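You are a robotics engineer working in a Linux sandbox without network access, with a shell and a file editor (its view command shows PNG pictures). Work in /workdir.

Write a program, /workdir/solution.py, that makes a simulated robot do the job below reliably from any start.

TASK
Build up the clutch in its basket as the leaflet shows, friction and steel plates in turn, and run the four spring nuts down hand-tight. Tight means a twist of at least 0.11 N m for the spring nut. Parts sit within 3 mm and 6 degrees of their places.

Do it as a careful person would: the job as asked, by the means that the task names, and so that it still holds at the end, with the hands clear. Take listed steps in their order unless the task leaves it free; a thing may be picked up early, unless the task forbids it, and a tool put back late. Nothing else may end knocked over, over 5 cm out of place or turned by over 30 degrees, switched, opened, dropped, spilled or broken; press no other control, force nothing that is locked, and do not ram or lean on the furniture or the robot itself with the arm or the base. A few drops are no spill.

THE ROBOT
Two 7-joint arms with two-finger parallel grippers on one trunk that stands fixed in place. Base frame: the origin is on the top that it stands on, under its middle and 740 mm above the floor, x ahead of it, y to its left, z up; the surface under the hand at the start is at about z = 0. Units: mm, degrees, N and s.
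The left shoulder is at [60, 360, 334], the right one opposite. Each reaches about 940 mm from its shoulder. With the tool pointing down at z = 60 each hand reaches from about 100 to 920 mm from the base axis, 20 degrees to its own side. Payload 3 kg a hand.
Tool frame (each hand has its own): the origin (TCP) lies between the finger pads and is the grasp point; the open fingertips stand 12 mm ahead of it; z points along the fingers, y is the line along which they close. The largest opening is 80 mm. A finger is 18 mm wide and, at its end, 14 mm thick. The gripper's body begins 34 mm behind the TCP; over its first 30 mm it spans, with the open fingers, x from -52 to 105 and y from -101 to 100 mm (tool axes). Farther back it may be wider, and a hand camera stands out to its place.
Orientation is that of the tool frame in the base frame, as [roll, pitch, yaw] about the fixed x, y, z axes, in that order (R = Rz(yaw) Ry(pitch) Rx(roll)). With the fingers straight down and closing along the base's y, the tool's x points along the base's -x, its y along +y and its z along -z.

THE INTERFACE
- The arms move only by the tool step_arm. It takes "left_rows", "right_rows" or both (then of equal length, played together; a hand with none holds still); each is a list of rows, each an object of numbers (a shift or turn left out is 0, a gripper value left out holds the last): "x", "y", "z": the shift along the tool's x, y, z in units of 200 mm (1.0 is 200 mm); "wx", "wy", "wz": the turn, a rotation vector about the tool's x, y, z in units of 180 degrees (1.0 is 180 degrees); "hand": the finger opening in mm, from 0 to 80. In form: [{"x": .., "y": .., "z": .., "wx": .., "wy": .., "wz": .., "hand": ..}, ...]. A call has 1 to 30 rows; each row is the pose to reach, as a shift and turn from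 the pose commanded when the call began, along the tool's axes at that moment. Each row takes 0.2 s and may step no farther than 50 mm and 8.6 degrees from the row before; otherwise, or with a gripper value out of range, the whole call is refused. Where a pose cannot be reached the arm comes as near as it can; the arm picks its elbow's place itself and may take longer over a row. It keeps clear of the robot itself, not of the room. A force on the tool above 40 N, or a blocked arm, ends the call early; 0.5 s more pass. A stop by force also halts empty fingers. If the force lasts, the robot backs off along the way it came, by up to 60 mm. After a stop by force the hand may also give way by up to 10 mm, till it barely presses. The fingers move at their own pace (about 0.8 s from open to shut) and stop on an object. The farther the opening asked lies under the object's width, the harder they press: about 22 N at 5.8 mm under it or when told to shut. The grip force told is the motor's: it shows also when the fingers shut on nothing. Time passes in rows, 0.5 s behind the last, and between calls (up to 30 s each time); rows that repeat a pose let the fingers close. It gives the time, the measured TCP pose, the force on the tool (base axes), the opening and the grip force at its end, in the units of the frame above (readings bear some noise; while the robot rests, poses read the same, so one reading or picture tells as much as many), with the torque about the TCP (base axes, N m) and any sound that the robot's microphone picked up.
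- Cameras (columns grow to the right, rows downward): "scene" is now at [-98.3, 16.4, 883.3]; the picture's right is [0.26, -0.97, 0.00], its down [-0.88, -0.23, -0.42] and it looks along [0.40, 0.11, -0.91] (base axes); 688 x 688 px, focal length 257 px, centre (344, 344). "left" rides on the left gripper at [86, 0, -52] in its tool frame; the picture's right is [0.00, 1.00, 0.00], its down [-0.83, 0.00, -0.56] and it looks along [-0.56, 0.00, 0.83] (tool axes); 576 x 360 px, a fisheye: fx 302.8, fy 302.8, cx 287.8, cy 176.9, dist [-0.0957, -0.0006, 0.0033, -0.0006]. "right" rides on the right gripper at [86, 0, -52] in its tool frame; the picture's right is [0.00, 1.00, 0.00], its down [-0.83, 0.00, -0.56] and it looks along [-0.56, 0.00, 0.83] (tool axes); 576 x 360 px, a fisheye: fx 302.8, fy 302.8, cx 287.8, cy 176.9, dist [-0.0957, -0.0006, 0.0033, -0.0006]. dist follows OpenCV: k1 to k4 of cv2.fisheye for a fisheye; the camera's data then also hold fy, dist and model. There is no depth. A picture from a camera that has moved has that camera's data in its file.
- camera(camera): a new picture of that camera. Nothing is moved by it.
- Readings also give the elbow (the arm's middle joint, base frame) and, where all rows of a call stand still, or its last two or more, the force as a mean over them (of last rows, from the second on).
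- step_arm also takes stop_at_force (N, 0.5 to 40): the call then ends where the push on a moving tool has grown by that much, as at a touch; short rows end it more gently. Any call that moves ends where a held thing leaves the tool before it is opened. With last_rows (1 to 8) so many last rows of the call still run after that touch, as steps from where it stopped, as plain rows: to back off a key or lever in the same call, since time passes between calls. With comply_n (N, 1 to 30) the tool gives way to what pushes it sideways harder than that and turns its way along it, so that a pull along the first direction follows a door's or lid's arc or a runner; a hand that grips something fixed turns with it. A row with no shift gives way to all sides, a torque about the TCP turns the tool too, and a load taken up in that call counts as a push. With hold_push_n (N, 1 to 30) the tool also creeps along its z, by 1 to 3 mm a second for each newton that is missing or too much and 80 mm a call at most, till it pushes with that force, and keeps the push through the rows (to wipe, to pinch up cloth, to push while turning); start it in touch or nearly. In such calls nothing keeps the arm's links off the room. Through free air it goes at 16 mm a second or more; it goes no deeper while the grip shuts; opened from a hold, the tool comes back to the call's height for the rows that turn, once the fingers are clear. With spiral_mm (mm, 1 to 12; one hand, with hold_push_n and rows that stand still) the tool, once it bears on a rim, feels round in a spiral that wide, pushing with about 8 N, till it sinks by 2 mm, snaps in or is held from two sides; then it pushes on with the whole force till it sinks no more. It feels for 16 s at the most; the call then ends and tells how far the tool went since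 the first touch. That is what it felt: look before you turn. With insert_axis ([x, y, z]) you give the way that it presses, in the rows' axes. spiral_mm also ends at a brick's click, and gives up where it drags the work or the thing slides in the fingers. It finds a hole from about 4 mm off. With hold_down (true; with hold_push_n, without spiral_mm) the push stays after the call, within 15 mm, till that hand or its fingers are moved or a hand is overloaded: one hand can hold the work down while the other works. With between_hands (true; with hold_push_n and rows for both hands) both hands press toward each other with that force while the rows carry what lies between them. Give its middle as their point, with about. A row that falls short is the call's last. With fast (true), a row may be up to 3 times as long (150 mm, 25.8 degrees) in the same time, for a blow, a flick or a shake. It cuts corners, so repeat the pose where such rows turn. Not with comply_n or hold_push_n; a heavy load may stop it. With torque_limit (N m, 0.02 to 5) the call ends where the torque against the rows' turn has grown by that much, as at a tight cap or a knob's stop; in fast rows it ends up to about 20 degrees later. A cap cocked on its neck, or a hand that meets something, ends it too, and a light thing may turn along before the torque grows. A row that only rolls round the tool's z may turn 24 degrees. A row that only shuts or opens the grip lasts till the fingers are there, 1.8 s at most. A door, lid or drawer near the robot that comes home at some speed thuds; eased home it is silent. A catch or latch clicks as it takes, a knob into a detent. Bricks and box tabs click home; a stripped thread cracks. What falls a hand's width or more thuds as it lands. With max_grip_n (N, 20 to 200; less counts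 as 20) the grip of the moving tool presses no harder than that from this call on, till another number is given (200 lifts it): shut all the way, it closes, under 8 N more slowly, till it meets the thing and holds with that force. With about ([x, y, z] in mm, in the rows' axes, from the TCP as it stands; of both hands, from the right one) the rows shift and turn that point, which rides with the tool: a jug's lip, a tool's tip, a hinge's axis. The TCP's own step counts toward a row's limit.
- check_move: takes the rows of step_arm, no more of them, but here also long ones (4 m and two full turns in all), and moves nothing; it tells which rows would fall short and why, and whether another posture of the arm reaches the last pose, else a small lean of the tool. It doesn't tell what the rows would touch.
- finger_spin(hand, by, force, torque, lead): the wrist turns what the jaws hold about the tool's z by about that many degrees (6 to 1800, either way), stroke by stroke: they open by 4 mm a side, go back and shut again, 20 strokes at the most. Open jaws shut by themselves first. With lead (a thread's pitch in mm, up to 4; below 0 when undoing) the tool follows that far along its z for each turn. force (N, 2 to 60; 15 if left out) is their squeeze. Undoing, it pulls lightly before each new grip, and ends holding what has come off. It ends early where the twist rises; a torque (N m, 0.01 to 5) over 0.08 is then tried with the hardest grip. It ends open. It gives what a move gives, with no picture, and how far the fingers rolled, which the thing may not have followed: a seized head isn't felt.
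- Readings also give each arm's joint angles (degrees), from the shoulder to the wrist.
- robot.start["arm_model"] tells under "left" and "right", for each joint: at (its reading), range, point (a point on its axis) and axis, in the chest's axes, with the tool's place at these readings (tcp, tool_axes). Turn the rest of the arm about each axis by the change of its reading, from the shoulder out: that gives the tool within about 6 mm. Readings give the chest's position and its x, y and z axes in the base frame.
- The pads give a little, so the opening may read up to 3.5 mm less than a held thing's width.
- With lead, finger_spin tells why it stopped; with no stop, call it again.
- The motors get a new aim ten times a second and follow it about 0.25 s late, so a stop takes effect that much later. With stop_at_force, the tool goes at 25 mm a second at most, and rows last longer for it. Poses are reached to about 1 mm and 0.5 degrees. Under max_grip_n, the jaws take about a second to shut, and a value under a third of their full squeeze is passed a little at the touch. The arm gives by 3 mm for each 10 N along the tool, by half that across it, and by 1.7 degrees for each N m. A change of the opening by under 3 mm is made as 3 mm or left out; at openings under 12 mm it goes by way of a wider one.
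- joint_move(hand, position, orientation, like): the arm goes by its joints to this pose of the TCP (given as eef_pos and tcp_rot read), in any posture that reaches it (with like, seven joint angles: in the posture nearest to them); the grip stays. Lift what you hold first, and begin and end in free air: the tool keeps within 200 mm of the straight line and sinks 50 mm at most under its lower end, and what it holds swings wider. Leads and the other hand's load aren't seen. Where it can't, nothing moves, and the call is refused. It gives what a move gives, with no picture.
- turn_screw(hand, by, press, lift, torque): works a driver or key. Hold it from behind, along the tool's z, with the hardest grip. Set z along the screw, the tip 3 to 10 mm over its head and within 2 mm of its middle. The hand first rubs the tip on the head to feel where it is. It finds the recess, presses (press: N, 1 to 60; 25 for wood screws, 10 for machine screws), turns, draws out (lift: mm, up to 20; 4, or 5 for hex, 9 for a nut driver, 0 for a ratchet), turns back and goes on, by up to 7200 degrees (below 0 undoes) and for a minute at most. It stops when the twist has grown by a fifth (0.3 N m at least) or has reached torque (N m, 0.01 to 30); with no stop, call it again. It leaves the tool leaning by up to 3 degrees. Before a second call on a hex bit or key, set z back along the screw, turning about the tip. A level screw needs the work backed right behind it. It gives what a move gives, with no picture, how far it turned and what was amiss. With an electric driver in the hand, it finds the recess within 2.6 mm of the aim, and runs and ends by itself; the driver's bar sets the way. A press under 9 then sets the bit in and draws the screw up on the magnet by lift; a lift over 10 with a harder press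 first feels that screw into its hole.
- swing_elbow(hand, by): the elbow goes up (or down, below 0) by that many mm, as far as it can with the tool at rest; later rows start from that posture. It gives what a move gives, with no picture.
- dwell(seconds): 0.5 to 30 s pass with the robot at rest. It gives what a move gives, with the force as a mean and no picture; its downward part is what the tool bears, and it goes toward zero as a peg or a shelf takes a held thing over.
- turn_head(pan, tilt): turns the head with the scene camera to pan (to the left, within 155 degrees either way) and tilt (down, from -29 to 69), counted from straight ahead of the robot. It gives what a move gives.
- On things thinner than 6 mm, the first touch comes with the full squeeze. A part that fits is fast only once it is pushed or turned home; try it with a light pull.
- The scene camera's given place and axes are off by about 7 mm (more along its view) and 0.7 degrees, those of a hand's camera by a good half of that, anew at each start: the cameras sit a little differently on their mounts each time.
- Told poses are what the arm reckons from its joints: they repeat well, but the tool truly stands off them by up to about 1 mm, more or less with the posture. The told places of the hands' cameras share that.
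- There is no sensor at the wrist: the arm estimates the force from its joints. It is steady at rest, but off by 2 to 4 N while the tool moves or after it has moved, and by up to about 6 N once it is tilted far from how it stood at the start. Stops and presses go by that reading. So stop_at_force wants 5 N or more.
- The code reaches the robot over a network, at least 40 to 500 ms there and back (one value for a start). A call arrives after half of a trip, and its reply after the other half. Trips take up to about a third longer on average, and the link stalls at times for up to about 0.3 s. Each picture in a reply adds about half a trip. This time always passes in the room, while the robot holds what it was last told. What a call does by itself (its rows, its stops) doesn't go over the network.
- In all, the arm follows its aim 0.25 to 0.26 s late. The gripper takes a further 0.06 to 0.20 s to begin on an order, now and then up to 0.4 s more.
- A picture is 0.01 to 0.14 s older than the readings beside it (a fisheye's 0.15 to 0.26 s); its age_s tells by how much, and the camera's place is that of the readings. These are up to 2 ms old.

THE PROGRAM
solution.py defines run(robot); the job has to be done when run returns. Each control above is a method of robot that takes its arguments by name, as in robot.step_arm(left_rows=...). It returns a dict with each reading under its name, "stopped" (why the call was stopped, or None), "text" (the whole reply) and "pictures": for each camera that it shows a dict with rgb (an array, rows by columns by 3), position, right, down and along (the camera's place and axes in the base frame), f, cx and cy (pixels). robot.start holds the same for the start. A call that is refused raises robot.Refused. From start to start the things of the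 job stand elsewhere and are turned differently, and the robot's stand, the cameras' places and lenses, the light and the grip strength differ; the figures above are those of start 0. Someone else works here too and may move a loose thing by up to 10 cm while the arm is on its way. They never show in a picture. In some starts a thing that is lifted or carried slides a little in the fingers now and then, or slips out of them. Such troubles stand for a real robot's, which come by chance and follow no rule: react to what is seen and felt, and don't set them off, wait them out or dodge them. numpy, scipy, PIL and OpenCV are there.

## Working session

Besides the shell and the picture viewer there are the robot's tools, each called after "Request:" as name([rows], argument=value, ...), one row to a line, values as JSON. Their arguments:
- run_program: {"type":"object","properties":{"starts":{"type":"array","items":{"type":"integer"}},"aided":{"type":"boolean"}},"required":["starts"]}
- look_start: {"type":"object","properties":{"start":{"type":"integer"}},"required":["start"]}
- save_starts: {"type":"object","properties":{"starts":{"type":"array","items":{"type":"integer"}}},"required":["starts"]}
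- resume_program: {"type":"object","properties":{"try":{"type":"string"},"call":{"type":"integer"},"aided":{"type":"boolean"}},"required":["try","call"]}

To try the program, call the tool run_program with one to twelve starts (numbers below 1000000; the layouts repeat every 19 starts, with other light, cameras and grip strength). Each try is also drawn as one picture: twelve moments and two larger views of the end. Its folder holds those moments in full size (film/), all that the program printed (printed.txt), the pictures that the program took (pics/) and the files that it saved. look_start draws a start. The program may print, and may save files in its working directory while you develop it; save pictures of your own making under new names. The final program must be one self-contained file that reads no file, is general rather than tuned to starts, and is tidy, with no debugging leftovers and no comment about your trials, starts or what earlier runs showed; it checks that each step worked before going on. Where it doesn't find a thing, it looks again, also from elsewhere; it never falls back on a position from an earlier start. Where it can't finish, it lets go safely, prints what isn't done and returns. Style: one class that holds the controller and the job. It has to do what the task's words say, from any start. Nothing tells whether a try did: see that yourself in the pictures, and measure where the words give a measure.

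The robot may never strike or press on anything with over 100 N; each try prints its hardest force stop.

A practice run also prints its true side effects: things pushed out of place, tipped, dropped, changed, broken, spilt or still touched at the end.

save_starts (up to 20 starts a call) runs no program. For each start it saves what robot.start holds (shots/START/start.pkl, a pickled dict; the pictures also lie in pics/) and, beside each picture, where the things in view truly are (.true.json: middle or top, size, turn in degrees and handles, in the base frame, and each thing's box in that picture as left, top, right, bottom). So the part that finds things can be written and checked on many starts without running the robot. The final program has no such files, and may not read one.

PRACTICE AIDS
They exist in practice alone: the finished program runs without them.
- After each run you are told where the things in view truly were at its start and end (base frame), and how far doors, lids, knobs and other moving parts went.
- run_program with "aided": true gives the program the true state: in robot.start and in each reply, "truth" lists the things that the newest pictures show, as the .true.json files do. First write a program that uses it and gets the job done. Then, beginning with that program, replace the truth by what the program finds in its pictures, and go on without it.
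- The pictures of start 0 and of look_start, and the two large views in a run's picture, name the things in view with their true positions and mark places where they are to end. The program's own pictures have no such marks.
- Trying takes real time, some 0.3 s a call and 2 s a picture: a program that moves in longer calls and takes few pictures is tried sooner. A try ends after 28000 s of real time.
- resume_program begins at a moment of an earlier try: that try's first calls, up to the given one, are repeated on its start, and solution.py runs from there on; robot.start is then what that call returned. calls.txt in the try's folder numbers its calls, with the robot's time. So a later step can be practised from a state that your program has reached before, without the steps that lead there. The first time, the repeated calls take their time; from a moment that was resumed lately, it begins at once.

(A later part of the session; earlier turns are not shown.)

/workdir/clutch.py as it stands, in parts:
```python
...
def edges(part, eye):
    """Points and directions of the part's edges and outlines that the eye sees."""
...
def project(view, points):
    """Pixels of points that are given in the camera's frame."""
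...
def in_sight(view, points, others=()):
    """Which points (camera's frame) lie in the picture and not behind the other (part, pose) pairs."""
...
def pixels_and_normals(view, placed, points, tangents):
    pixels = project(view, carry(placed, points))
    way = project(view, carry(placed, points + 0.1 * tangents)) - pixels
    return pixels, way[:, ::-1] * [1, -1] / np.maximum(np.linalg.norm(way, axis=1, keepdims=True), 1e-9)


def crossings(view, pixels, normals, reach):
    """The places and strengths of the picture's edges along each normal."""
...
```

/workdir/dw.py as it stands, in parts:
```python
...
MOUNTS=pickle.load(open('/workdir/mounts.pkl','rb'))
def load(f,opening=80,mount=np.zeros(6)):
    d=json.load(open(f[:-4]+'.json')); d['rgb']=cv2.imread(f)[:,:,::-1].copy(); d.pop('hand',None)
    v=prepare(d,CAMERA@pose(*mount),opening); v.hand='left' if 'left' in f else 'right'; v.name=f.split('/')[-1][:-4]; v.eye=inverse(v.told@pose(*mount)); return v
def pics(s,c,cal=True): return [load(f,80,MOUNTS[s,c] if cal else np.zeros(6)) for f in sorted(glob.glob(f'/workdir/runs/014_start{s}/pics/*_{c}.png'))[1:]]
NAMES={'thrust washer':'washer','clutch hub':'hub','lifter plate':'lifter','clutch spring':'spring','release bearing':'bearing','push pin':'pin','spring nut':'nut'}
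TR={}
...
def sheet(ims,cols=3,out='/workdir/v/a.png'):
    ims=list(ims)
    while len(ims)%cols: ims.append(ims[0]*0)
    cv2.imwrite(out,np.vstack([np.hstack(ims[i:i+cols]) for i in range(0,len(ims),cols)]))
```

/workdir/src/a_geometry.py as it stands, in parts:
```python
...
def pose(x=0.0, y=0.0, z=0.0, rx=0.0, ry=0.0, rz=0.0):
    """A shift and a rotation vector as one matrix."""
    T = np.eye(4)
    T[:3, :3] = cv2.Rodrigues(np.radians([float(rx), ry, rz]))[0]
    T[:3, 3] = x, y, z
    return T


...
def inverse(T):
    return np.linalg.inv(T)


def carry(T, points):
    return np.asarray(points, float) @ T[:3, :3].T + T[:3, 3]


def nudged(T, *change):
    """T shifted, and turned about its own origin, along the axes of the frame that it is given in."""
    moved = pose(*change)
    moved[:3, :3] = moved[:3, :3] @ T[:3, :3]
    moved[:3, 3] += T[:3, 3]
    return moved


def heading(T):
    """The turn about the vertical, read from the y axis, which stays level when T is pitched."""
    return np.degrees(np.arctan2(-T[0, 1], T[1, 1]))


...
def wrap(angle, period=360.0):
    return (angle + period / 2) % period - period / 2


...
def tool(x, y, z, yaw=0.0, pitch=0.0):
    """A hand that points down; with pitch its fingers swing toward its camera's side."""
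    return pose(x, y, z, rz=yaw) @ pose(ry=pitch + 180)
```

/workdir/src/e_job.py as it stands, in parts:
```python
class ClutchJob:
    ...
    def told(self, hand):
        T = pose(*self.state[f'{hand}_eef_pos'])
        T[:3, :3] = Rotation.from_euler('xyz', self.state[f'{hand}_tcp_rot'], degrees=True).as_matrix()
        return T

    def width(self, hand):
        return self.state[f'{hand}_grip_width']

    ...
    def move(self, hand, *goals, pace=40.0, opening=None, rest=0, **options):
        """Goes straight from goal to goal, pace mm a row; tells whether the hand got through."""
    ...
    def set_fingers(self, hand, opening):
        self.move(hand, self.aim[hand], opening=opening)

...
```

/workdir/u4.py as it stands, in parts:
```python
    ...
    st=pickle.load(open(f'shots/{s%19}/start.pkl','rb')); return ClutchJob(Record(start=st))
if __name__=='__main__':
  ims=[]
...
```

Request:
resume_program(try="019_start0", call=519, aided=true)

```text
start 0: the program ran to its end; ended at 1921 s after 667 calls; force stops 0; side effects: none; picture: runs/020_start0/film.png
truly, at the start (base frame, mm): thrust washer middle [340.0, 5.0, 18.0], turned -90.0 degrees; clutch hub middle [282.0, 323.0, 39.0], turned 170.0 degrees; friction plate middle [460.0, 450.0, 18.0], turned -90.0 degrees; steel plate middle [460.0, -30.0, 17.0], turned -90.0 degrees; friction plate middle [460.0, 290.0, 18.0], turned -90.0 degrees; steel plate middle [460.0, -190.0, 17.0], turned -90.0 degrees; friction plate middle [460.0, 130.0, 18.0], turned -90.0 degrees; pressure plate middle [318.0, 498.0, 17.0], turned 87.0 degrees; lifter plate middle [260.0, -5.0, 14.0], turned -90.0 degrees; clutch spring middle [203.0, -92.0, 21.0], turned -116.0 degrees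; clutch spring middle [102.0, -231.0, 12.0], turned -36.0 degrees; clutch spring middle [178.0, -234.0, 9.0], turned 90.0 degrees; clutch spring middle [105.0, -126.0, 12.0], turned -68.0 degrees; release bearing middle [321.0, -99.0, 14.0], turned -180.0 degrees; push pin middle [352.0, -55.0, 18.0], turned -16.0 degrees; spring nut middle [309.0, -243.0, 17.0], turned -23.0 degrees
truly, at the end (base frame, mm): clutch hub middle [282.0, 129.0, 76.0], turned 178.0 degrees; friction plate middle [282.0, 129.0, 56.0], turned -180.0 degrees; friction plate middle [282.0, 129.0, 61.0], turned -180.0 degrees; friction plate middle [282.0, 129.0, 51.0], turned -90.0 degrees; pressure plate middle [282.0, 129.0, 70.0], turned 0.0 degrees; lifter plate middle [282.0, 130.0, 95.0], turned -3.0 degrees; clutch spring middle [263.0, 112.0, 78.0], turned -131.0 degrees; clutch spring middle [264.0, 148.0, 78.0], turned 39.0 degrees; clutch spring middle [299.0, 110.0, 78.0], turned -163.0 degrees; clutch spring middle [300.0, 147.0, 78.0], turned -71.0 degrees; release bearing middle [321.0, -99.0, 14.0], turned -180.0 degrees; push pin middle [352.0, -55.0, 18.0], turned -16.0 degrees; spring nut middle [434.0, -189.0, 17.0], turned -79.0 degrees; spring nut middle [301.0, 147.0, 102.0], turned 71.0 degrees; spring nut middle [234.0, -234.0, 17.0], turned -139.0 degrees; spring nut middle [291.0, -309.0, 8.0], turned -30.0 degrees
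Not finished: the nut could not be fitted. Still to fit: nut, nut, nut, bearing, pin
fitted 14 calls 1186 t 1921 cpu 20 mem 219
```

```bash
cd /workdir; cat > lg.sh <<'E'
#!/bin/sh
# compact view of a log
grep -av "gather" $1/log.txt | sed -e 's/site=<[^>]*> //; s/ ax [-0-9. ]*>/>/g; s/thing={.*} aim/aim/; s/stopped in row [0-9]* ([a-z]* hand): //; s/{kind=//; s/ pose=/ /' | grep -av "step_a [lr] .* w [0-9. ]*$" | cut -c1-${2:-250}
E
sh lg.sh runs/020_start0 420 | head -60
```

```text
== step 14 nut call 519 t 0 cpu 1
   plan  -> {pose=<272.9 -246.2 29.4 yaw -29.8 tilt 0.0> yaw=330.22 pitch=0 width=16 opening=29 cost=8.03 hand=left aim=fit goal=<300.6 148.5 112.5 yaw -44.9 tilt 0.2>}
   seen view525 nut <272.11 -245.78 16.01 yaw -0.9 lean 0.3> share=0.55 range=143.86}
      truth nut [272.0, -246.0, 17.0] 116.0 0
   lower left -> -0.27
   measure_hold  -> <-0.8 -0.0 13.6 yaw -29.2 tilt 1.0>
   pick  -> True
   lower left -> -0.18
   sight view534 moved [-0.05  0.04  0.04  0.04  0.09 -0.  ] {support=<282.22 129.40 74.03 yaw 0.5 lean 0.2> <301.05 147.72 114.83 yaw -15.8 lean 1.1> share=0.43 shares=[0.43 0.29 0.42]}
      truth nut [301.0, 148.0, 116.0] 101.0 0
   lower left -> 0.22
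   #537 t961 spin [300.3, 147.4, 117.4] [179.6, 0.9, -95.1] F [1.3, -0.6, 0.0] M [0.07, 0.29, -0.05] w 25.2 None {'fingers rolled': 1130.0, 'strokes': 7}
   #538 t1038 spin [300.3, 148.2, 115.2] [179.9, 1.3, -79.9] F [1.4, 0.3, 0.1] M [-0.11, 0.29, 0.06] w 25.2 None {'fingers rolled': 1070.0, 'strokes': 8}
   #539 t1101 spin [300.1, 148.2, 114.7] [180.0, 1.3, -60.2] F [1.9, -0.4, -0.7] M [0.01, 0.18, -0.02] w 25.2 None {'fingers rolled': 880.0, 'strokes': 6}
   #540 t1166 spin [300.7, 146.8, 114.6] [180.0, 0.6, -61.2] F [1.0, 1.0, -1.0] M [0.01, 0.19, 0.0] w 25.2 None {'fingers rolled': 900.0, 'strokes': 6}
   #541 t1230 spin [300.1, 147.8, 114.4] [180.0, 0.2, -61.7] F [2.1, 0.2, 0.7] M [0.0, 0.08, 0.06] w 25.2 None {'fingers rolled': 900.0, 'strokes': 6}
   #542 t1295 spin [300.8, 146.8, 113.0] [179.9, -0.2, -61.5] F [1.0, -0.6, -1.0] M [0.1, 0.12, -0.04] w 25.2 None {'fingers rolled': 900.0, 'strokes': 6}
   #543 t1361 spin [300.6, 147.3, 111.9] [179.9, -0.5, -61.6] F [2.1, -0.2, -0.2] M [0.09, 0.36, 0.06] w 25.2 None {'fingers rolled': 900.0, 'strokes': 6}
   #544 t1430 spin [300.8, 147.1, 112.4] [179.7, -0.3, -81.5] F [0.9, 0.3, -0.3] M [0.05, 0.12, 0.02] w 24.9 None {'fingers rolled': 920.0, 'strokes': 6}
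   sight view547 moved [ 1.44 -0.23  0.14  0.97  0.28 -0.03] {support=<281.69 129.50 74.09 yaw 1.0 lean 0.2> <301.25 147.99 99.64 yaw 1.9 lean 1.0> share=0.56 shares=[0.56 0.3  0.48]}
      truth nut [301.0, 147.0, 102.0] 70.0 0
   #548 t1435 step_a l [295.8, 141.9, 139.7] F [0.6, -0.6, -1.1] M [0.02, 0.15, 0.03] w 80.1 0.0   {'left hand out of reach, approached as far as the arm can': "row 7 (row 7: the arm would meet the robot's body; short by 1.0 mm and 6.0 degrees)"}
   #550 t1436 step_a l [295.7, 142.0, 140.0] F [0.7, -0.7, -0.8] M [0.07, 0.17, 0.0] w 80.1 0.1   {'left hand out of reach, approached as far as the arm can': "row 1 (row 1: the arm would meet the robot's body; short by 6.0 mm and 5.0 degrees)"}
   #556 t1446 step_a l [282.7, 129.7, 134.6] F [1.8, -1.2, -1.1] M [0.22, 0.22, -0.04] w 80.1 0.0   {'left hand out of reach, approached as far as the arm can': "row 13 (row 13: the arm would meet the robot's body; short by 0.0 mm and 7.0 degrees)"}
   #558 t1447 step_a l [282.7, 129.7, 134.5] F [1.5, -1.1, -1.0] M [0.2, 0.18, -0.05] w 80.1 0.1   {'left hand out of reach, approached as far as the arm can': "row 1 (row 1: the arm would meet the robot's body; short by 0.0 mm and 6.0 degrees)"}
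   install left -> True
== step 15 nut call 559 t 1447 cpu 3
   #560 check {'left hand would fall short': 'row 1, 2, 3, 4, 5, 6, 7, 8 (row 1: joint 7 at its end (1 is at the shoulder); short by 78.0 mm and 24.0 degrees; another posture of the arm reaches the last pose)'}
   #561 check {'left hand would fall short': 'row 1, 2, 3, 4, 5, 6, 7 (row 1: joint 7 at its end (1 is at the shoulder); short by 106.0 mm and 23.0 degrees; another posture of the arm reaches the last pose)'}
   #562 check {'left hand would fall short': 'row 1, 2, 3, 4, 5, 6, 7, 8, 9 (row 1: joint 7 at its end (1 is at the shoulder); short by 62.0 mm and 24.0 degrees; another posture of the arm reaches the last pose)'}
   #563 check {'left hand would fall short': 'row 1, 2, 3, 4, 5, 6, 7, 8 (row 1: joint 7 at its end (1 is at the shoulder); short by 77.0 mm and 20.0 degrees; another posture of the arm reaches the last pose)'}
   #564 check {'left hand would fall short': 'row 1, 2, 3, 4, 5, 6, 7 (row 1: joint 7 at its end (1 is at the shoulder); short by 66.0 mm and 9.0 degrees; another posture of the arm reaches the last pose)'}
   #565 check {'left hand would fall short': 'row 1, 2, 3, 4, 5, 6, 7, 8 (row 1: joint 7 at its end (1 is at the shoulder); short by 92.0 mm and 31.0 degrees; another posture of the arm reaches the last pose)'}
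   #566 check {'left hand would fall short': 'row 1, 2, 3, 4, 5, 6, 7 (row 1: joint 7 at its end (1 is at the shoulder); short by 34.0 mm and 5.0 degrees; another posture of the arm reaches the last pose)'}
   #567 check {'left hand would fall short': 'row 1, 2, 3, 4, 5, 6, 7, 8, 9, 10 (row 1: joint 7 at its end (1 is at the shoulder); short by 81.0 mm and 28.0 degrees; another posture of the arm reaches the last pose)'}
   #568 check {'left hand would fall short': 'row 1, 2, 3, 4, 5, 6, 7, 8, 9 (row 1: joint 7 at its end (1 is at the shoulder); short by 89.0 mm and 19.0 degrees; another posture of the arm reaches the last pose)'}
   #569 check {'left hand would fall short': 'row 1, 2, 3, 4, 5, 6, 7, 8, 9 (row 1: joint 7 at its end (1 is at the shoulder); short by 67.0 mm and 32.0 degrees; another posture of the arm reaches the last pose)'}
   #570 check {'left hand would fall short': 'row 1, 2, 3, 4, 5, 6, 7, 8, 9 (row 1: joint 7 at its end (1 is at the shoulder); short by 104.0 mm and 30.0 degrees; another posture of the arm reaches the last pose)'}
   #571 check {'left hand would fall short': 'row 1, 2, 3, 4, 5, 6, 7, 8, 9 (row 1: joint 7 at its end (1 is at the shoulder); short by 69.0 mm and 29.0 degrees; another posture of the arm reaches the last pose)'}
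   #572 check {'left hand would fall short': 'row 1, 2, 3, 4, 5, 6, 7, 8, 9 (row 1: joint 7 at its end (1 is at the shoulder); short by 47.0 mm and 7.0 degrees; another posture of the arm reaches the last pose)'}
   #573 check {'left hand would fall short': 'row 2, 3, 4, 5, 6, 7, 8 (row 2: joint 1 at its end (1 is at the shoulder); short by 140.0 mm and 6.0 degrees; another posture of the arm reaches the last pose)'}
   #574 check {'left hand would fall short': 'row 2, 3, 4, 5, 6, 7, 8 (row 2: joint 1, 2 at its end (1 is at the shoulder); short by 144.0 mm and 6.0 degrees; another posture of the arm reaches the last pose)'}
   #575 check {'left hand would fall short': 'row 2, 3, 4, 5, 6, 7, 8, 9 (row 2: joint 1, 7 at its end (1 is at the shoulder); short by 57.0 mm and 4.0 degrees; another posture of the arm reaches the last pose)'}
   #576 check {'left hand would fall short': 'row 1, 2, 3, 4, 5, 6, 7, 8, 9, 10, 11 (row 1: joint 7 at its end (1 is at the shoulder); short by 54.0 mm and 30.0 degrees; another posture of the arm reaches the last pose)'}
   #577 check {'left hand would fall short': 'row 1, 2, 3, 4, 5, 6, 7, 8, 9, 10 (row 1: joint 7 at its end (1 is at the shoulder); short by 55.0 mm and 28.0 degrees; another posture of the arm reaches the last pose)'}
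   #578 check {'left hand would fall short': 'row 1, 2, 3, 4, 5, 6, 7, 8, 9, 10, 11 (row 1: joint 7 at its end (1 is at the shoulder); short by 64.0 mm and 28.0 degrees; another posture of the arm reaches the last pose)'}
   #579 check {'left hand would fall short': 'row 2, 3, 4, 5, 6, 7, 8 (row 2: joint 1, 2 at its end (1 is at the shoulder); short by 144.0 mm and 6.0 degrees; another posture of the arm reaches the last pose)'}
   #580 check {'left hand would fall short': 'row 2, 3, 4, 5, 6, 7, 8 (row 2: joint 1 at its end (1 is at the shoulder); short by 140.0 mm and 5.0 degrees; another posture of the arm reaches the last pose)'}
   #581 check {'left hand would fall short': 'row 2, 3, 4, 5, 6, 7, 8, 9 (row 2: joint 1, 2 at its end (1 is at the shoulder); short by 48.0 mm and 0.0 degrees; another posture of the arm reaches the last pose)'}
   #582 check {'left hand would fall short': 'row 1, 2, 3, 4, 5, 6, 7, 8, 9, 10, 11 (row 1: joint 7 at its end (1 is at the shoulder); short by 57.0 mm and 33.0 degrees; another posture of the arm reaches the last pose)'}
   #583 check {'left hand would fall short': 'row 2, 3, 4, 5, 6, 7, 8, 9, 10 (row 2: joint 1, 2 at its end (1 is at the shoulder); short by 48.0 mm and 4.0 degrees; another posture of the arm reaches the last pose)'}
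   #584 check {'left hand would fall short': 'row 1, 2, 3, 4, 5, 6, 7, 8, 9, 10, 11, 12 (row 1: joint 7 at its end (1 is at the shoulder); short by 45.0 mm and 30.0 degrees; another posture of the arm reaches the last pose)'}
   #585 check {'left hand would fall short': 'row 1, 2, 3, 4, 5, 6, 7 (row 1: joint 7 at its end (1 is at the shoulder); short by 78.0 mm and 24.0 degrees; another posture of the arm reaches the last pose)'}
   #586 check {'left hand would fall short': 'row 1, 2, 3, 4, 5, 6 (row 1: joint 7 at its end (1 is at the shoulder); short by 106.0 mm and 23.0 degrees; another posture of the arm reaches the last pose)'}
   #587 t1456 step_a l [303.1, 144.0, 149.7] F [1.2, -0.9, 0.4] M [0.06, 0.08, 0.03] w 80.1 0.1   {'left hand out of reach, approached as far as the arm can': 'row 2 (row 2: joint 2, 7 at its end (1 is at the shoulder); short by 22.0 mm and 3.0 degrees)'}
   plan  -> {pose=<309.5 -242.3 31.4 yaw 29.7 tilt 18.0> yaw=389.66 pitch=18 width=16 opening=29 cost=8.92 hand=right aim=stand goal=<378.5 -228.9 31.7 yaw 90.0 tilt 18.0>}
   seen view590 nut <309.62 -243.15 15.95 yaw 0.2 lean 0.3> share=0.52 range=154.30}
      truth nut [309.0, -243.0, 17.0] -23.0 0
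   lower right -> -0.01
   measure_hold  -> <-5.1 -0.4 15.9 yaw 28.1 tilt 19.0>
```

```bash
cd /workdir; sed -n 15,20p runs/020_start0/calls.txt; grep -n "53[3-8] " runs/020_start0/calls.txt; cat > solution.py <<'E'
import sys; sys.path.insert(0,'/workdir')
import devrun
from devrun import *
def hook(j):
    h='left'; j.aim[h]=j.told(h)
    def st(tag):
        j.robot.camera(camera=h)
        t=[t for t in j.robot.truth if t['name']=='spring nut' and t['centre'][2]>60]; l=[t for t in j.robot.truth if t['name']=='lifter plate']
        print(tag,j.state[h+'_eef_pos'],j.state[h+'_tcp_rot'],j.state[h+'_contact_force'],j.state[h+'_wrist_torque'],j.width(h),[(x['centre'],x['yaw'],x['tilt']) for x in t+l])
    st('start'); print([t for t in j.robot.truth if t['name']=='spring nut' and t['centre'][2]>60])
    for k in range(9):
        j.state=j.robot.finger_spin(hand=h,by=300,force=30,torque=0.2,lead=1.0)
        if k in(0,8) or j.state['stopped']: print(j.state['text'])
        st(k)
def run(robot): devrun.run(robot,resume='019_start0/job_519.pkl',hook=hook)
E
```

```text
15 32.0 s camera
16 37.0 s step_arm
17 37.2 s camera
18 45.0 s step_arm
19 47.6 s step_arm
20 50.7 s step_arm
533:533 895.6 s step_arm
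534:534 895.8 s camera
535:535 897.1 s step_arm
536:536 898.7 s step_arm
537:537 961.3 s finger_spin
538:538 1038.3 s finger_spin
```

Request:
resume_program(try="020_start0", call=536, aided=true)

```text
start 0: the program ran to its end; ended at 1117 s after 19 calls; force stops 0; side effects: none; picture: runs/021_start0/film.png
truly, at the start (base frame, mm): thrust washer middle [340.0, 5.0, 18.0], turned -90.0 degrees; clutch hub middle [282.0, 323.0, 39.0], turned 170.0 degrees; friction plate middle [460.0, 450.0, 18.0], turned -90.0 degrees; steel plate middle [460.0, -30.0, 17.0], turned -90.0 degrees; friction plate middle [460.0, 290.0, 18.0], turned -90.0 degrees; steel plate middle [460.0, -190.0, 17.0], turned -90.0 degrees; friction plate middle [460.0, 130.0, 18.0], turned -90.0 degrees; pressure plate middle [318.0, 498.0, 17.0], turned 87.0 degrees; lifter plate middle [260.0, -5.0, 14.0], turned -90.0 degrees; clutch spring middle [203.0, -92.0, 21.0], turned -116.0 degrees; clutch spring middle [102.0, -231.0, 12.0], turned -36.0 degrees; clutch spring middle [178.0, -234.0, 9.0], turned 90.0 degrees; clutch spring middle [105.0, -126.0, 12.0], turned -68.0 degrees; release bearing middle [321.0, -99.0, 14.0], turned -180.0 degrees; push pin middle [352.0, -55.0, 18.0], turned -16.0 degrees; spring nut middle [309.0, -243.0, 17.0], turned -23.0 degrees
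truly, at the end (base frame, mm): clutch hub middle [282.0, 129.0, 76.0], turned 179.0 degrees; friction plate middle [282.0, 129.0, 56.0], turned -179.0 degrees; friction plate middle [282.0, 129.0, 61.0], turned -180.0 degrees; friction plate middle [282.0, 129.0, 51.0], turned -89.0 degrees; pressure plate middle [282.0, 129.0, 70.0], turned 0.0 degrees; lifter plate middle [282.0, 129.0, 95.0], turned -1.0 degrees; clutch spring middle [263.0, 112.0, 78.0], turned -130.0 degrees; clutch spring middle [264.0, 148.0, 78.0], turned 41.0 degrees; clutch spring middle [300.0, 110.0, 78.0], turned -162.0 degrees; clutch spring middle [300.0, 147.0, 78.0], turned -70.0 degrees; release bearing middle [321.0, -99.0, 14.0], turned -180.0 degrees; push pin middle [352.0, -55.0, 18.0], turned -16.0 degrees; spring nut middle [309.0, -243.0, 17.0], turned -23.0 degrees; spring nut middle [301.0, 147.0, 102.0], turned 88.0 degrees; spring nut middle [234.0, -234.0, 17.0], turned -139.0 degrees; spring nut middle [291.0, -309.0, 8.0], turned -30.0 degrees
.9, 134.1, 141.7, -29.4, 70.8, 11.9]
right_elbow: [-23.9, -507.0, 613.0]
chest position: [0.0, 0.2, 333.9]
chest axes: [[1.0, 0.0, 0.0], [0.0, 1.0, 0.0], [0.0, 0.0, 1.0]]
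head pan, tilt: [14.9, 65.2]
fingers rolled: 300.0
strokes: 3
0 [300.0, 147.9, 119.8] [-179.1, 0.3, 15.0] [1.8, -1.0, -0.5] [0.13, 0.27, 0.02] 25.2 [([300.0, 148.0, 108.0], 164.0, 0), ([282.0, 130.0, 95.0], 1.0, 0)]
1 [300.6, 147.8, 119.1] [-179.1, -0.5, 75.0] [1.9, -0.3, -0.8] [-0.06, 0.19, -0.04] 25.2 [([300.0, 148.0, 107.0], -135.0, 0), ([282.0, 130.0, 95.0], 1.0, 0)]
2 [300.5, 148.0, 117.9] [179.8, 1.0, -45.2] [1.9, -0.9, -0.5] [0.05, 0.3, 0.11] 25.2 [([300.0, 148.0, 106.0], -75.0, 0), ([282.0, 130.0, 95.0], 0.0, 0)]
3 [300.7, 147.8, 116.8] [-179.0, 0.7, 14.0] [2.1, -1.8, 0.9] [0.16, 0.29, -0.04] 25.2 [([300.0, 148.0, 105.0], -16.0, 0), ([282.0, 129.0, 95.0], 0.0, 0)]
4 [300.1, 147.7, 115.5] [-178.8, -0.2, 74.1] [1.1, -2.0, 1.1] [0.09, 0.26, 0.12] 25.2 [([300.0, 148.0, 104.0], 45.0, 0), ([282.0, 130.0, 95.0], 1.0, 0)]
5 [300.6, 147.4, 114.8] [179.6, 1.0, -46.0] [1.4, 0.1, 0.0] [-0.14, 0.2, 0.03] 25.2 [([300.0, 148.0, 103.0], 104.0, 0), ([282.0, 129.0, 95.0], 0.0, 0)]
6 [300.4, 147.2, 113.9] [-178.7, 1.5, 13.8] [2.4, -0.6, 0.1] [0.05, 0.3, 0.09] 25.2 [([300.0, 147.0, 103.0], 164.0, 0), ([282.0, 129.0, 95.0], 0.0, 0)]
7 [300.8, 147.3, 114.0] [-178.2, -0.5, 73.9] [1.0, -1.3, -0.3] [0.04, 0.16, 0.07] 25.2 [([301.0, 147.0, 102.0], 90.0, 0), ([282.0, 129.0, 95.0], -1.0, 0)]
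time_s: 1116.5
left_eef_pos: [300.4, 147.4, 113.2]
left_tcp_rot: [179.7, 2.0, -46.2]
left_contact_force: [0.9, -0.2, 0.2]
left_mean force: [1.39, -0.14, 0.16]
left_wrist_torque: [0.01, 0.14, -0.03]
left_grip_width: 25.2
left_grip_force: 0.2
left_joint angles: [72.6, -9.8, -35.6, 168.7, -15.4, 22.0, -174.3]
left_elbow: [108.9, 362.9, 656.9]
right_eef_pos: [450.1, -449.5, 350.1]
right_tcp_rot: [-179.8, 0.3, -180.0]
right_contact_force: [-0.7, 0.6, 0.7]
right_mean force: [-0.47, 0.46, 0.49]
right_wrist_torque: [0.03, -0.2, 0.07]
right_grip_width: 80.1
right_grip_force: 0.2
right_joint angles: [-139.5, 40.2, 133.8, 141.6, -29.8, 71.0, 12.2]
right_elbow: [-23.0, -509.0, 611.6]
chest position: [0.0, 0.2, 333.9]
chest axes: [[1.0, 0.0, 0.0], [0.0, 1.0, 0.0], [0.0, 0.0, 1.0]]
head pan, tilt: [14.9, 65.2]
fingers rolled: 300.0
strokes: 3
8 [300.4, 147.4, 113.2] [179.7, 2.0, -46.2] [0.9, -0.2, 0.2] [0.01, 0.14, -0.03] 25.2 [([301.0, 147.0, 102.0], 88.0, 0), ([282.0, 129.0, 95.0], -1.0, 0)]
fitted 13 calls 538 t 1116 cpu 1 mem 144
```

```bash
cd /workdir; python3 -c "
import pickle; s=pickle.load(open('shots/0/start.pkl','rb')); print(s['arm_model']['left']['range'], s['arm_model']['right']['range'],s['arm_model']['left']['at'])"; tail -2 runs/021_start0/calls.txt; cat > solution.py <<'E'
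import sys; sys.path.insert(0,'/workdir')
import devrun
from devrun import *
def hook(j):
    h='left'; j.aim[h]=j.told(h)
    def st(tag):
        j.robot.camera(camera=h)
        t=[t for t in j.robot.truth if t['name']=='spring nut' and t['centre'][2]>60]; l=[t for t in j.robot.truth if t['name']=='clutch hub']
        print(tag,'%.1f'%heading(j.told(h)),j.state[h+'_wrist_torque'][2],j.width(h),j.state[h+'_grip_force'],[x['yaw'] for x in t+l],(j.state['stopped'] or '')[:150],{k:v for k,v in j.state.items() if not k.startswith(('left_','right_','chest','head','text','time','pict','stopped','truth')) and 'allow' not in k} or '')
    c=j.told(h)[:3,3]; y=heading(j.told(h))
    j.move(h,tool(*c,y+130),rest=1)
    for k in range(3): j.move(h,tool(*c,y+120-10*k)); st('free')
    j.set_fingers(h,0); st('shut')
    for k in range(8): j.move(h,j.aim[h]@pose(rz=6)); st('grip')
    j.set_fingers(h,25); st('open'); j.move(h,tool(*c,y+130),rest=1); j.move(h,tool(*c,y+120)); j.set_fingers(h,0); st('shut')
    for lim in (0.06,0.11,0.15):
        j.move(h,j.aim[h]@pose(rz=30),torque_limit=lim); st('limit %.2f'%lim)
    j.set_fingers(h,25)
    for f,t in ((15,0.08),(15,0.12),(60,0.12),(60,None)):
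        j.state=j.robot.finger_spin(hand=h,by=200,force=f,**({'torque':t} if t else {})); st('spin %s %s'%(f,t))
def run(robot): devrun.run(robot,resume='019_start0/job_519.pkl',hook=hook)
E
```

```text
[[-164.0, 164.0], [-99.0, 99.0], [-164.0, 164.0], [6.0, 174.0], [-164.0, 164.0], [-33.0, 179.0], [-209.0, 119.0]] [[-164.0, 164.0], [-99.0, 99.0], [-164.0, 164.0], [6.0, 174.0], [-164.0, 164.0], [-33.0, 179.0], [-209.0, 119.0]] [5.86, -10.67, 3.62, 127.93, 0.72, 62.72, 9.05]
554 1116.5 s finger_spin
555 1116.8 s camera
```

Request:
resume_program(try="021_start0", call=555, aided=true)

```text
start 0: the program ran to its end; ended at 1222 s after 46 calls; force stops 0; side effects: none; picture: runs/022_start0/film.png
truly, at the start (base frame, mm): thrust washer middle [340.0, 5.0, 18.0], turned -90.0 degrees; clutch hub middle [282.0, 323.0, 39.0], turned 170.0 degrees; friction plate middle [460.0, 450.0, 18.0], turned -90.0 degrees; steel plate middle [460.0, -30.0, 17.0], turned -90.0 degrees; friction plate middle [460.0, 290.0, 18.0], turned -90.0 degrees; steel plate middle [460.0, -190.0, 17.0], turned -90.0 degrees; friction plate middle [460.0, 130.0, 18.0], turned -90.0 degrees; pressure plate middle [318.0, 498.0, 17.0], turned 87.0 degrees; lifter plate middle [260.0, -5.0, 14.0], turned -90.0 degrees; clutch spring middle [203.0, -92.0, 21.0], turned -116.0 degrees; clutch spring middle [102.0, -231.0, 12.0], turned -36.0 degrees; clutch spring middle [178.0, -234.0, 9.0], turned 90.0 degrees; clutch spring middle [105.0, -126.0, 12.0], turned -68.0 degrees; release bearing middle [321.0, -99.0, 14.0], turned -180.0 degrees; push pin middle [352.0, -55.0, 18.0], turned -16.0 degrees; spring nut middle [309.0, -243.0, 17.0], turned -23.0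 degrees
truly, at the end (base frame, mm): clutch hub middle [282.0, 129.0, 76.0], turned 178.0 degrees; friction plate middle [282.0, 129.0, 56.0], turned -179.0 degrees; friction plate middle [282.0, 129.0, 61.0], turned -180.0 degrees; friction plate middle [282.0, 129.0, 51.0], turned -90.0 degrees; pressure plate middle [282.0, 129.0, 70.0], turned 0.0 degrees; lifter plate middle [282.0, 130.0, 95.0], turned -2.0 degrees; clutch spring middle [264.0, 148.0, 78.0], turned 40.0 degrees; clutch spring middle [300.0, 110.0, 78.0], turned -162.0 degrees; clutch spring middle [300.0, 147.0, 78.0], turned -70.0 degrees; release bearing middle [321.0, -99.0, 14.0], turned -180.0 degrees; push pin middle [352.0, -55.0, 18.0], turned -16.0 degrees; spring nut middle [309.0, -243.0, 17.0], turned -23.0 degrees; spring nut middle [301.0, 147.0, 102.0], turned 84.0 degrees; spring nut middle [234.0, -234.0, 17.0], turned -139.0 degrees; spring nut middle [291.0, -309.0, 8.0], turned -30.0 degrees; clutch basket middle [282.0, 129.0, 40.0], turned -88.0 degrees
free -106.3 0.1 25.2 0.1 [88.0, 179.0]  
free -116.1 0.09 25.2 0.0 [88.0, 179.0]  
free -126.3 -0.02 25.2 0.0 [88.0, 179.0]  
shut -126.2 -0.01 15.3 21.8 [88.0, 179.0]  
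grip -131.9 0.12 15.3 22.1 [87.0, 179.0]  
grip -138.0 0.07 15.3 22.2 [87.0, 179.0]  
grip -144.2 -0.03 15.3 22.1 [87.0, 179.0]  
grip -149.8 0.11 15.3 22.4 [87.0, 179.0]  
grip -156.1 0.09 15.0 22.1 [87.0, 179.0]  
grip -162.1 -0.04 15.0 21.8 [87.0, 179.0]  
grip -168.1 0.14 15.0 22.4 [87.0, 179.0]  
grip -174.2 0.19 15.3 22.6 [87.0, 179.0]  
open -174.2 0.12 25.2 0.0 [87.0, 179.0]  
shut -105.9 0.03 15.0 22.0 [87.0, 179.0]  
limit 0.06 -109.4 0.03 15.0 22.0 [89.0, -180.0] stopped in row 2 (left hand): the torque grew by the amount asked; the commanded pose is now the measured one 
limit 0.11 -139.0 0.1 15.3 21.7 [87.0, 179.0] stopped in row 4 (left hand): the torque grew by the amount asked; the commanded pose is now the measured one 
limit 0.15 -169.0 0.01 15.0 22.1 [86.0, 179.0]  
spin 15 0.08 -173.4 -0.01 25.2 0.1 [87.0, 179.0] the twist at the wrist rose to the torque asked for {'fingers rolled': 2.0, 'strokes': 2}
spin 15 0.12 139.9 0.14 25.2 0.2 [86.0, 179.0] the twist at the wrist rose to the torque asked for {'fingers rolled': 37.0, 'strokes': 2}
spin 60 0.12 93.6 -0.01 25.2 0.1 [85.0, 179.0] the twist at the wrist rose to the torque asked for {'fingers rolled': 41.0, 'strokes': 2}
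spin 60 None -106.3 0.05 25.2 0.1 [84.0, 178.0]  {'fingers rolled': 200.0, 'strokes': 3}
fitted 13 calls 565 t 1222 cpu 1 mem 144
```

```bash
cd /workdir; cat > refit.py <<'E'
"""bundle adjustment of apparent model dimensions against rounded truth"""
from dw import *
import scipy.linalg, os
NAMES['clutch basket']='basket'
def looks(run):
    f=open(f'runs/{run}/looks.pkl','rb'); L=[]
    while 1:
        try: L.append(pickle.load(f))
        except EOFError: break
    files={}
    for j in sorted(glob.glob(f'runs/{run}/pics/*.json')):
        d=json.load(open(j)); files[tuple(np.round(d['position'],1))]=j[:-5]+'.png'
    for l in L: l['file']=files[tuple(np.round(l['position'],1))]
    return L
def tpose(kind,c,yaw,tilt):
    T=pose(*c,rz=yaw)
    if kind=='basket': T[2,3]=PARTS['basket'].height/2
    return T
def dataset(runs):
    D=[]
    for s in (6,7,11,13,16,17):
        for c in ('left','right'):
            for f in sorted(glob.glob(f'runs/014_start{s}/pics/*_{c}.png'))[1:]:
                th=[(k,p,y,t,(s,k,tuple(p))) for k,p,y,t in TR[s] if t==0 and k!='nut']
                th.append(('basket',np.array([282,232 if s==7 else 130,40]),0,0,(s,'basket')))
                D.append(dict(file=f,cam=(s,c),mount=MOUNTS[s,c],width=80,things=th))
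    for run in runs:
        s=int(run.split('start')[1])
        for l in looks(run):
            if not l['fitted'] or not np.any(l['mount']): continue
            th=[]
            for t in l['truth']:
                k=NAMES.get(t['name'],t['name'])
                if k not in PARTS or t['tilt']>3: continue
                c=np.array(t['centre']); inhand=l['load'] is not None and np.linalg.norm(c-l['tool'][:3,3])<25 and l['load'].kind==k
                key=(run,k,tuple(c),t['yaw'],l['n'] if inhand else len(l['fitted']) if c[2]>39.5 else 0)
                th.append((k,c,t['yaw'],inhand,key))
            if not any(t[0]=='basket' for t in th):
                S=l['site']; th.append(('basket',np.r_[S[:2,3]-[0.5,0],40],heading(S),2,(run,'basket',len(l['fitted']))))
            D.append(dict(file=l['file'],cam=(s,l['hand']),mount=l['mount'],width=l['width'],things=th))
    return D
def labels(kind,P,Tn):
    r=np.hypot(P[:,0],P[:,1]); q=np.sign(P[:,:2])*POST_CIRCLE/2**.5; dp=np.linalg.norm(P[:,:2]-q,axis=1)
    post=(dp<7.5)&(kind in('hub','pressure plate','lifter')); wall=Tn[:,2]>.5
    rad=np.where(post[:,None],(P[:,:2]-q)/dp[:,None],P[:,:2]/r[:,None]); n=np.c_[Tn[:,1],-Tn[:,0]]
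    d=np.sum(n*rad,1); radial=(abs(d)>0.9)|wall
    tang=np.c_[-rad[:,1],rad[:,0]]*np.sign(wrap(np.arctan2(P[:,1],P[:,0])-(np.pi/4 if kind=='lifter' else 0),np.pi/2 if kind=='lifter' else np.pi/4))[:,None]
    sq=(kind=='basket')&((r<10.5)&(P[:,2]+PARTS[kind].height/2>48)|(r>69))|(kind=='hub')&(r<11)
    n=np.where(wall[:,None],rad,n*np.where(radial|sq,np.sign(d),np.sign(np.sum(n*tang,1)))[:,None])
    z=P[:,2]+PARTS[kind].height/2; L=[];Z=[]
    for i in range(len(P)):
        f='sq%.1f'%abs(P[i,:2]).max() if sq[i] else 'post%.0f'%dp[i] if post[i] and radial[i] else 'r%.0f'%r[i] if radial[i] else 'side'
        if sq[i]: f='sq%.0f'%abs(P[i,:2]).max()
        L.append((kind,'wall' if wall[i] else '%.1f'%z[i],f)); Z.append(None if wall[i] else (kind,'%.1f'%z[i],'dz '+f[:1]+('' if f=='side' or kind!='basket' else f[1:])))
    return np.c_[n,0*r],L,Z
if __name__=='__main__':
    D=dataset(sys.argv[1:]); print(len(D),'views')
    X={};S={}
    def par(k,s):
        if k not in X: X[k]=np.zeros(len(s)); S[k]=np.array(s,float)
        return k
    for it,(reach,blurs) in enumerate([(4,(3,2,1.4)),(2.5,(1.2,.9,.7)),(2,(.7,.6,.6))]):
        blocks=[]
        for vi,d in enumerate(D):
            v=load(d['file'],d['width'],d['mount']); km=par(('m',d['cam']),[2]*3+[.5]*3); kv=par(('v',vi),[.4]*3+[.1]*3); kf=par(('f',d['cam']),[1])
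            def eye(m,w): return inverse(v.told@pose(*w)@pose(*d['mount'])@pose(*m))
            E=eye(X[km],X[kv]); P0={}
            for k,c,y,h,key in d['things']:
                par(key,[1,1,.01,.01,.01,1] if h==2 else [.3,.3,.3,1,1,.5] if h else [.3,.3,.01 if k=='basket' else .3,.15,.15,.3]); P0[key]=tpose(k,c,y,0)
            for k,c,y,h,key in d['things']:
                part=PARTS[k]; W=nudged(P0[key],*X[key]); T=E@W
                if np.linalg.norm(T[:3,3])>(260 if part.radius>15 else 190) or T[2,3]<20: continue
                P,Tn=edges(part,inverse(T)[:3,3])
                oth=[(PARTS[o[0]],E@nudged(P0[o[4]],*X[o[4]])) for o in d['things'] if o[4]!=key and np.linalg.norm(o[1]-c)<150]
                ok=in_sight(v,carry(T,P),oth); P,Tn=P[ok],Tn[ok]
                if len(P)<15: continue
                N,L,Z=labels(k,P,Tn)
                for l in L+Z:
                    if l: par(l,[0.7])
                P=P+N*np.array([X[l][0] for l in L])[:,None]+np.array([[0,0,X[z][0] if z else 0] for z in Z])
                pix,nor=pixels_and_normals(v,T,P,Tn); rel=pix-[v.cx,v.cy]; pix2=pix+rel*X[kf][0]/100
                pl,st=crossings(v,pix2,nor,reach*1.5)
                def sl(T2,P2=P): return np.sum((project(v,carry(T2,P2))-pix)*nor,1)/.05
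                I=np.eye(6)*.05
                cols=[(km,np.array([sl(eye(X[km]+e,X[kv])@W) for e in I]).T),(kv,np.array([sl(eye(X[km],X[kv]+e)@W) for e in I]).T),(key,np.array([sl(E@nudged(P0[key],*(X[key]+e))) for e in I]).T),(kf,np.sum(rel*nor,1)[:,None]/100)]
                sn,sz=sl(T,P+N*.05),sl(T,P+[0,0,.05])
                for G,s_ in ((L,sn),(Z,sz)):
                    for l in set(G)-{None}: cols.append((l,(s_*np.array([g==l for g in G]))[:,None]))
                J=np.hstack([c_ for _,c_ in cols]); x0=np.concatenate([X[k_] for k_,_ in cols])
                blocks.append(([k_ for k_,_ in cols],np.float32(J),np.float32(pl+(J@x0)[:,None]),np.float32(st),L))
        keys=list(X); off=dict(zip(keys,np.cumsum([0]+[len(X[k]) for k in keys]))); x=np.concatenate([X[k] for k in keys]); sp=np.concatenate([S[k] for k in keys])
        idx=[np.concatenate([off[k]+np.arange(len(X[k])) for k in b[0]]) for b in blocks]
        for blur in np.repeat(blurs,3):
            M=np.diag(1/sp**2); b=np.zeros(len(x)); share={}
            for (ks,J,pl,st,L),ix in zip(blocks,idx):
                w=st*np.exp(-.5*((pl-(J@x[ix])[:,None])/blur)**2)
                for l,u in zip(L,np.minimum(w.sum(1),1)): share.setdefault(l,[]).append(u)
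                w/=(w.sum(1,keepdims=True)+.25)*blur**2*6
                M[np.ix_(ix,ix)]+=J.T@(J*w.sum(1,keepdims=True)); b[ix]+=J.T@np.sum(w*pl,1)
            x=scipy.linalg.solve(M,b,assume_a='pos')
        for k in keys: X[k]=x[off[k]:off[k]+len(X[k])].copy()
        print('iter',it,len(x),time.process_time(),flush=True)
    sd=np.sqrt(np.diag(np.linalg.inv(M)))
    print('f%',np.array([X[k][0] for k in keys if k[0]=='f']))
    for k in keys:
        if k[0]=='m' and k[1][0] in(0,6): print(k,X[k])
    print('view rms',np.sqrt(np.mean([X[k]**2 for k in keys if k[0]=='v'],0)))
    last=None
    for k in sorted((k for k in keys if k[0] in PARTS and len(X[k])==1),key=lambda k:(k[0],float(k[1]) if k[1]!='wall' else 999,k[2])):
        if sd[off[k]]>0.35: continue
        if k[:2]!=last: print('\n',k[0],k[1],end=': '); last=k[:2]
        print('%s %+.2f'%(k[2],X[k][0])+(' (%.2f,%d)'%(np.mean(share[k]),len(share[k])) if k in share else ''),end='; ')
    pickle.dump((X,D),open('refit.pkl','wb'))
E
timeout 560 python3 refit.py 017_start0 019_start0
```

```text
195 views
iter 0 3133 22.414244927
iter 1 3134 43.440429411
iter 2 3134 64.916952585
f% [-0.14 -0.07 -0.2  -0.07 -0.11 -0.14 -0.12 -0.06 -0.02 -0.05 -0.12 -0.01 -0.15 -0.02]
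('m', (6, 'left')) [ 0.1   0.76  0.35  0.14 -0.01 -0.16]
('m', (6, 'right')) [-0.11  0.39  0.07  0.02 -0.   -0.24]
('m', (0, 'right')) [ 0.73  0.46  0.2   0.13 -0.13  0.05]
('m', (0, 'left')) [ 0.26  0.83 -0.36  0.2  -0.11 -0.2 ]
view rms [0.28 0.24 0.21 0.05 0.05 0.04]

 basket 9.0: dz sq70 -1.26; sq70 -0.76 (0.57,5391); 
 basket 25.6: dz sq70 -0.16; sq70 +0.10 (0.69,15821); 
 basket 42.7: dz r57 -0.03; dz r62 -0.38; dz r63 -0.79; dz s +0.05; r57 +0.01 (0.52,4634); r62 +0.35 (0.44,203); r63 +0.48 (0.56,9635); side +0.23 (0.40,1101); 
 basket 45.7: dz r9 -2.79; r9 +0.62 (0.38,783); 
 basket 58.6: dz sq7 +0.34; sq7 +0.09 (0.37,1548); 
 basket 60.6: dz sq5 +0.45; sq5 +0.08 (0.46,1230); 
 basket 67.4: dz r57 +0.12; dz r63 +3.09; dz s +0.08; r57 -0.11 (0.53,10338); r63 -0.62 (0.51,4030); side +0.21 (0.36,3186); 
 basket 70.4: dz r59 +2.37; dz r63 +0.39; dz s +0.30; r59 -0.00 (0.33,9275); r63 -0.52 (0.71,9822); side +0.04 (0.24,1498); 
 basket wall: r10 +0.13 (0.37,120); r57 -0.20 (0.37,11293); r58 -0.98 (0.30,856); r59 -0.36 (0.39,562); r62 +0.42 (0.31,9805); r63 +0.59 (0.51,2434); r9 -0.00 (0.17,25); sq7 +0.15 (0.43,730); sq70 -0.41 (0.71,1303); 
 bearing 0.0: dz r -0.49; r13 -0.05 (0.69,634); r5 -0.25 (0.34,98); 
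 bearing 8.8: dz r -0.49; r11 -0.12 (0.79,1066); r13 -2.11 (0.78,1245); r5 +1.80 (0.67,540); r8 -0.29 (0.67,746); 
 bearing wall: r13 -0.17 (0.40,242); r5 +0.08 (0.50,13); 
 friction plate 3.0: dz r -0.81; dz s -1.21; r43 +0.43 (0.49,5616); r55 +0.42 (0.46,6503); r63 +0.54 (0.60,4096); side +0.10 (0.44,3965); 
 hub 0.0: dz r +1.42; r55 -0.05 (0.58,2462); 
 hub 3.0: dz r -1.18; dz s -0.29; r41 -0.13 (0.52,1658); r55 -0.01 (0.65,4610); side -0.06 (0.25,270); 
 hub 13.0: dz r +1.79; dz s -0.84; r41 -0.35 (0.47,3841); side -0.21 (0.20,775); 
 hub 15.0: dz p -0.22; dz r -1.62; dz s -0.39; post5 +0.06 (0.56,2281); r38 +0.40 (0.32,5280); sq7 +0.07 (0.68,1228); 
 hub 41.4: dz p -0.30; post5 +0.09 (0.41,4350); 
 hub 58.0: dz p -0.29; post3 -0.87 (0.36,2660); 
 hub wall: post3 +0.12 (0.39,4643); post5 +0.07 (0.51,6878); r41 +0.56 (0.32,2106); 
 lifter 0.0: dz p +3.30; dz r +3.31; dz s +3.39; post4 +0.27 (0.86,1347); r16 +1.88 (0.18,501); r35 -0.20 (0.78,940); r6 +0.31 (0.76,851); side -0.23 (0.76,4201); 
 lifter 4.5: dz p -0.64; dz r -0.62; dz s -0.73; post4 -0.05 (0.82,4787); r16 -2.26 (0.28,574); r35 +0.01 (0.74,2073); r6 -0.14 (0.78,2081); side -0.04 (0.72,8528); 
 lifter 9.0: dz p -0.59; dz r -2.53; post4 -2.09 (0.72,149); r14 +0.80 (0.49,4717); r16 -1.30 (0.48,5606); 
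 nut 0.0: r6 +0.13 (0.90,74); 
 nut 2.4: dz r -1.70; r8 -0.86 (0.66,107); 
 nut 15.0: dz r -0.30; r3 -0.19 (0.78,56); r8 -0.27 (0.67,124); 
 nut wall: r8 -0.11 (0.83,82); 
 pin 0.0: dz r +0.14; r4 -0.04 (0.47,274); 
 pin 7.6: dz r -0.03; r8 -0.22 (0.67,630); 
 pin 16.0: dz r +0.11; r8 -0.05 (0.52,929); 
 pin 18.0: dz r -0.20; r6 -0.05 (0.52,951); 
 pin wall: r4 +0.50 (0.54,94); r8 -0.17 (0.69,357); 
 pressure plate 0.0: dz p -0.30; dz r +3.34; post6 +0.26 (0.27,316); r55 +0.22 (0.79,2139); 
 pressure plate 4.0: dz p -0.42; dz r -0.37; post6 -0.07 (0.64,1052); r13 +0.16 (0.35,572); r55 +0.29 (0.72,6284); 
 pressure plate 15.6: dz r +0.23; r13 -0.72 (0.41,1327); 
 pressure plate wall: r13 +0.17 (0.35,330); 
 spring 0.0: dz r +0.11; r6 +0.50 (0.45,94); r9 -0.10 (0.72,2494); 
 spring 24.0: dz r -0.43; r6 +0.18 (0.64,2706); r9 +0.07 (0.59,3836); 
 spring wall: r6 +0.22 (0.89,147); r9 -0.13 (0.76,3895); 
 steel plate 1.8: dz r -0.83; dz s -0.70; r39 +0.25 (0.60,409); r42 +0.30 (0.67,2529); r55 +0.51 (0.65,5359); side +0.16 (0.25,319); 
 washer 0.0: dz r +0.52; r10 +0.27 (0.64,1111); r19 -0.20 (0.70,2029); 
 washer 3.0: dz r -1.78; r10 +0.07 (0.69,2260); r19 +0.15 (0.70,4133); 
```

```bash
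cd /workdir; cat > /tmp/a.py <<'E'
import sys; sys.path.insert(0,'/workdir')
from refit import *
def crop(l,x0,y0,w,h,s):
    im=cv2.imread(l['file'])[::-1,::-1].astype(np.float32)[y0:y0+h,x0:x0+w]
    im=np.clip(im/np.percentile(im,99),0,1)**0.7*255
    return cv2.resize(im.astype(np.uint8),None,fx=s,fy=s,interpolation=cv2.INTER_CUBIC)
L={l['n']:l for r in('019_start0','020_start0') for l in looks(r) if l['n']<560}
print([(n,len(l['fitted'])) for n,l in L.items()])
ims=[crop(L[n],178,40,220,200,3) for n in (84,113,509,534)]
sheet(ims,2)
E
python3 /tmp/a.py
```

```text
[(69, 3), (73, 3), (78, 3), (84, 3), (86, 4), (88, 4), (90, 4), (92, 4), (94, 4), (96, 4), (99, 4), (103, 4), (108, 4), (113, 4), (115, 5), (117, 5), (119, 5), (121, 5), (123, 5), (125, 5), (130, 5), (134, 5), (139, 5), (144, 5), (148, 6), (152, 6), (157, 6), (162, 6), (166, 7), (170, 7), (175, 7), (180, 7), (183, 8), (187, 8), (192, 8), (197, 8), (199, 9), (201, 9), (203, 9), (205, 9), (208, 9), (210, 9), (215, 9), (219, 9), (224, 9), (229, 9), (233, 10), (237, 10), (242, 10), (247, 10), (265, 11), (300, 11), (304, 11), (310, 11), (319, 11), (323, 11), (329, 11), (332, 11), (336, 11), (342, 11), (345, 11), (349, 11), (354, 11), (359, 11), (368, 12), (372, 12), (378, 12), (383, 12), (385, 12), (388, 12), (392, 12), (398, 12), (431, 12), (435, 12), (441, 12), (448, 12), (452, 12), (458, 12), (463, 12), (467, 12), (472, 12), (477, 12), (479, 13), (481, 13), (483, 13), (485, 13), (487, 13), (489, 13), (493, 13), (497, 13), (502, 13), (507, 13), (509, 14), (511, 14), (513, 14), (515, 14), (517, 14), (519, 14), (525, 14), (529, 14), (534, 14), (547, 14), (549, 15), (551, 15), (553, 15), (555, 15), (557, 15), (559, 15)]
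```

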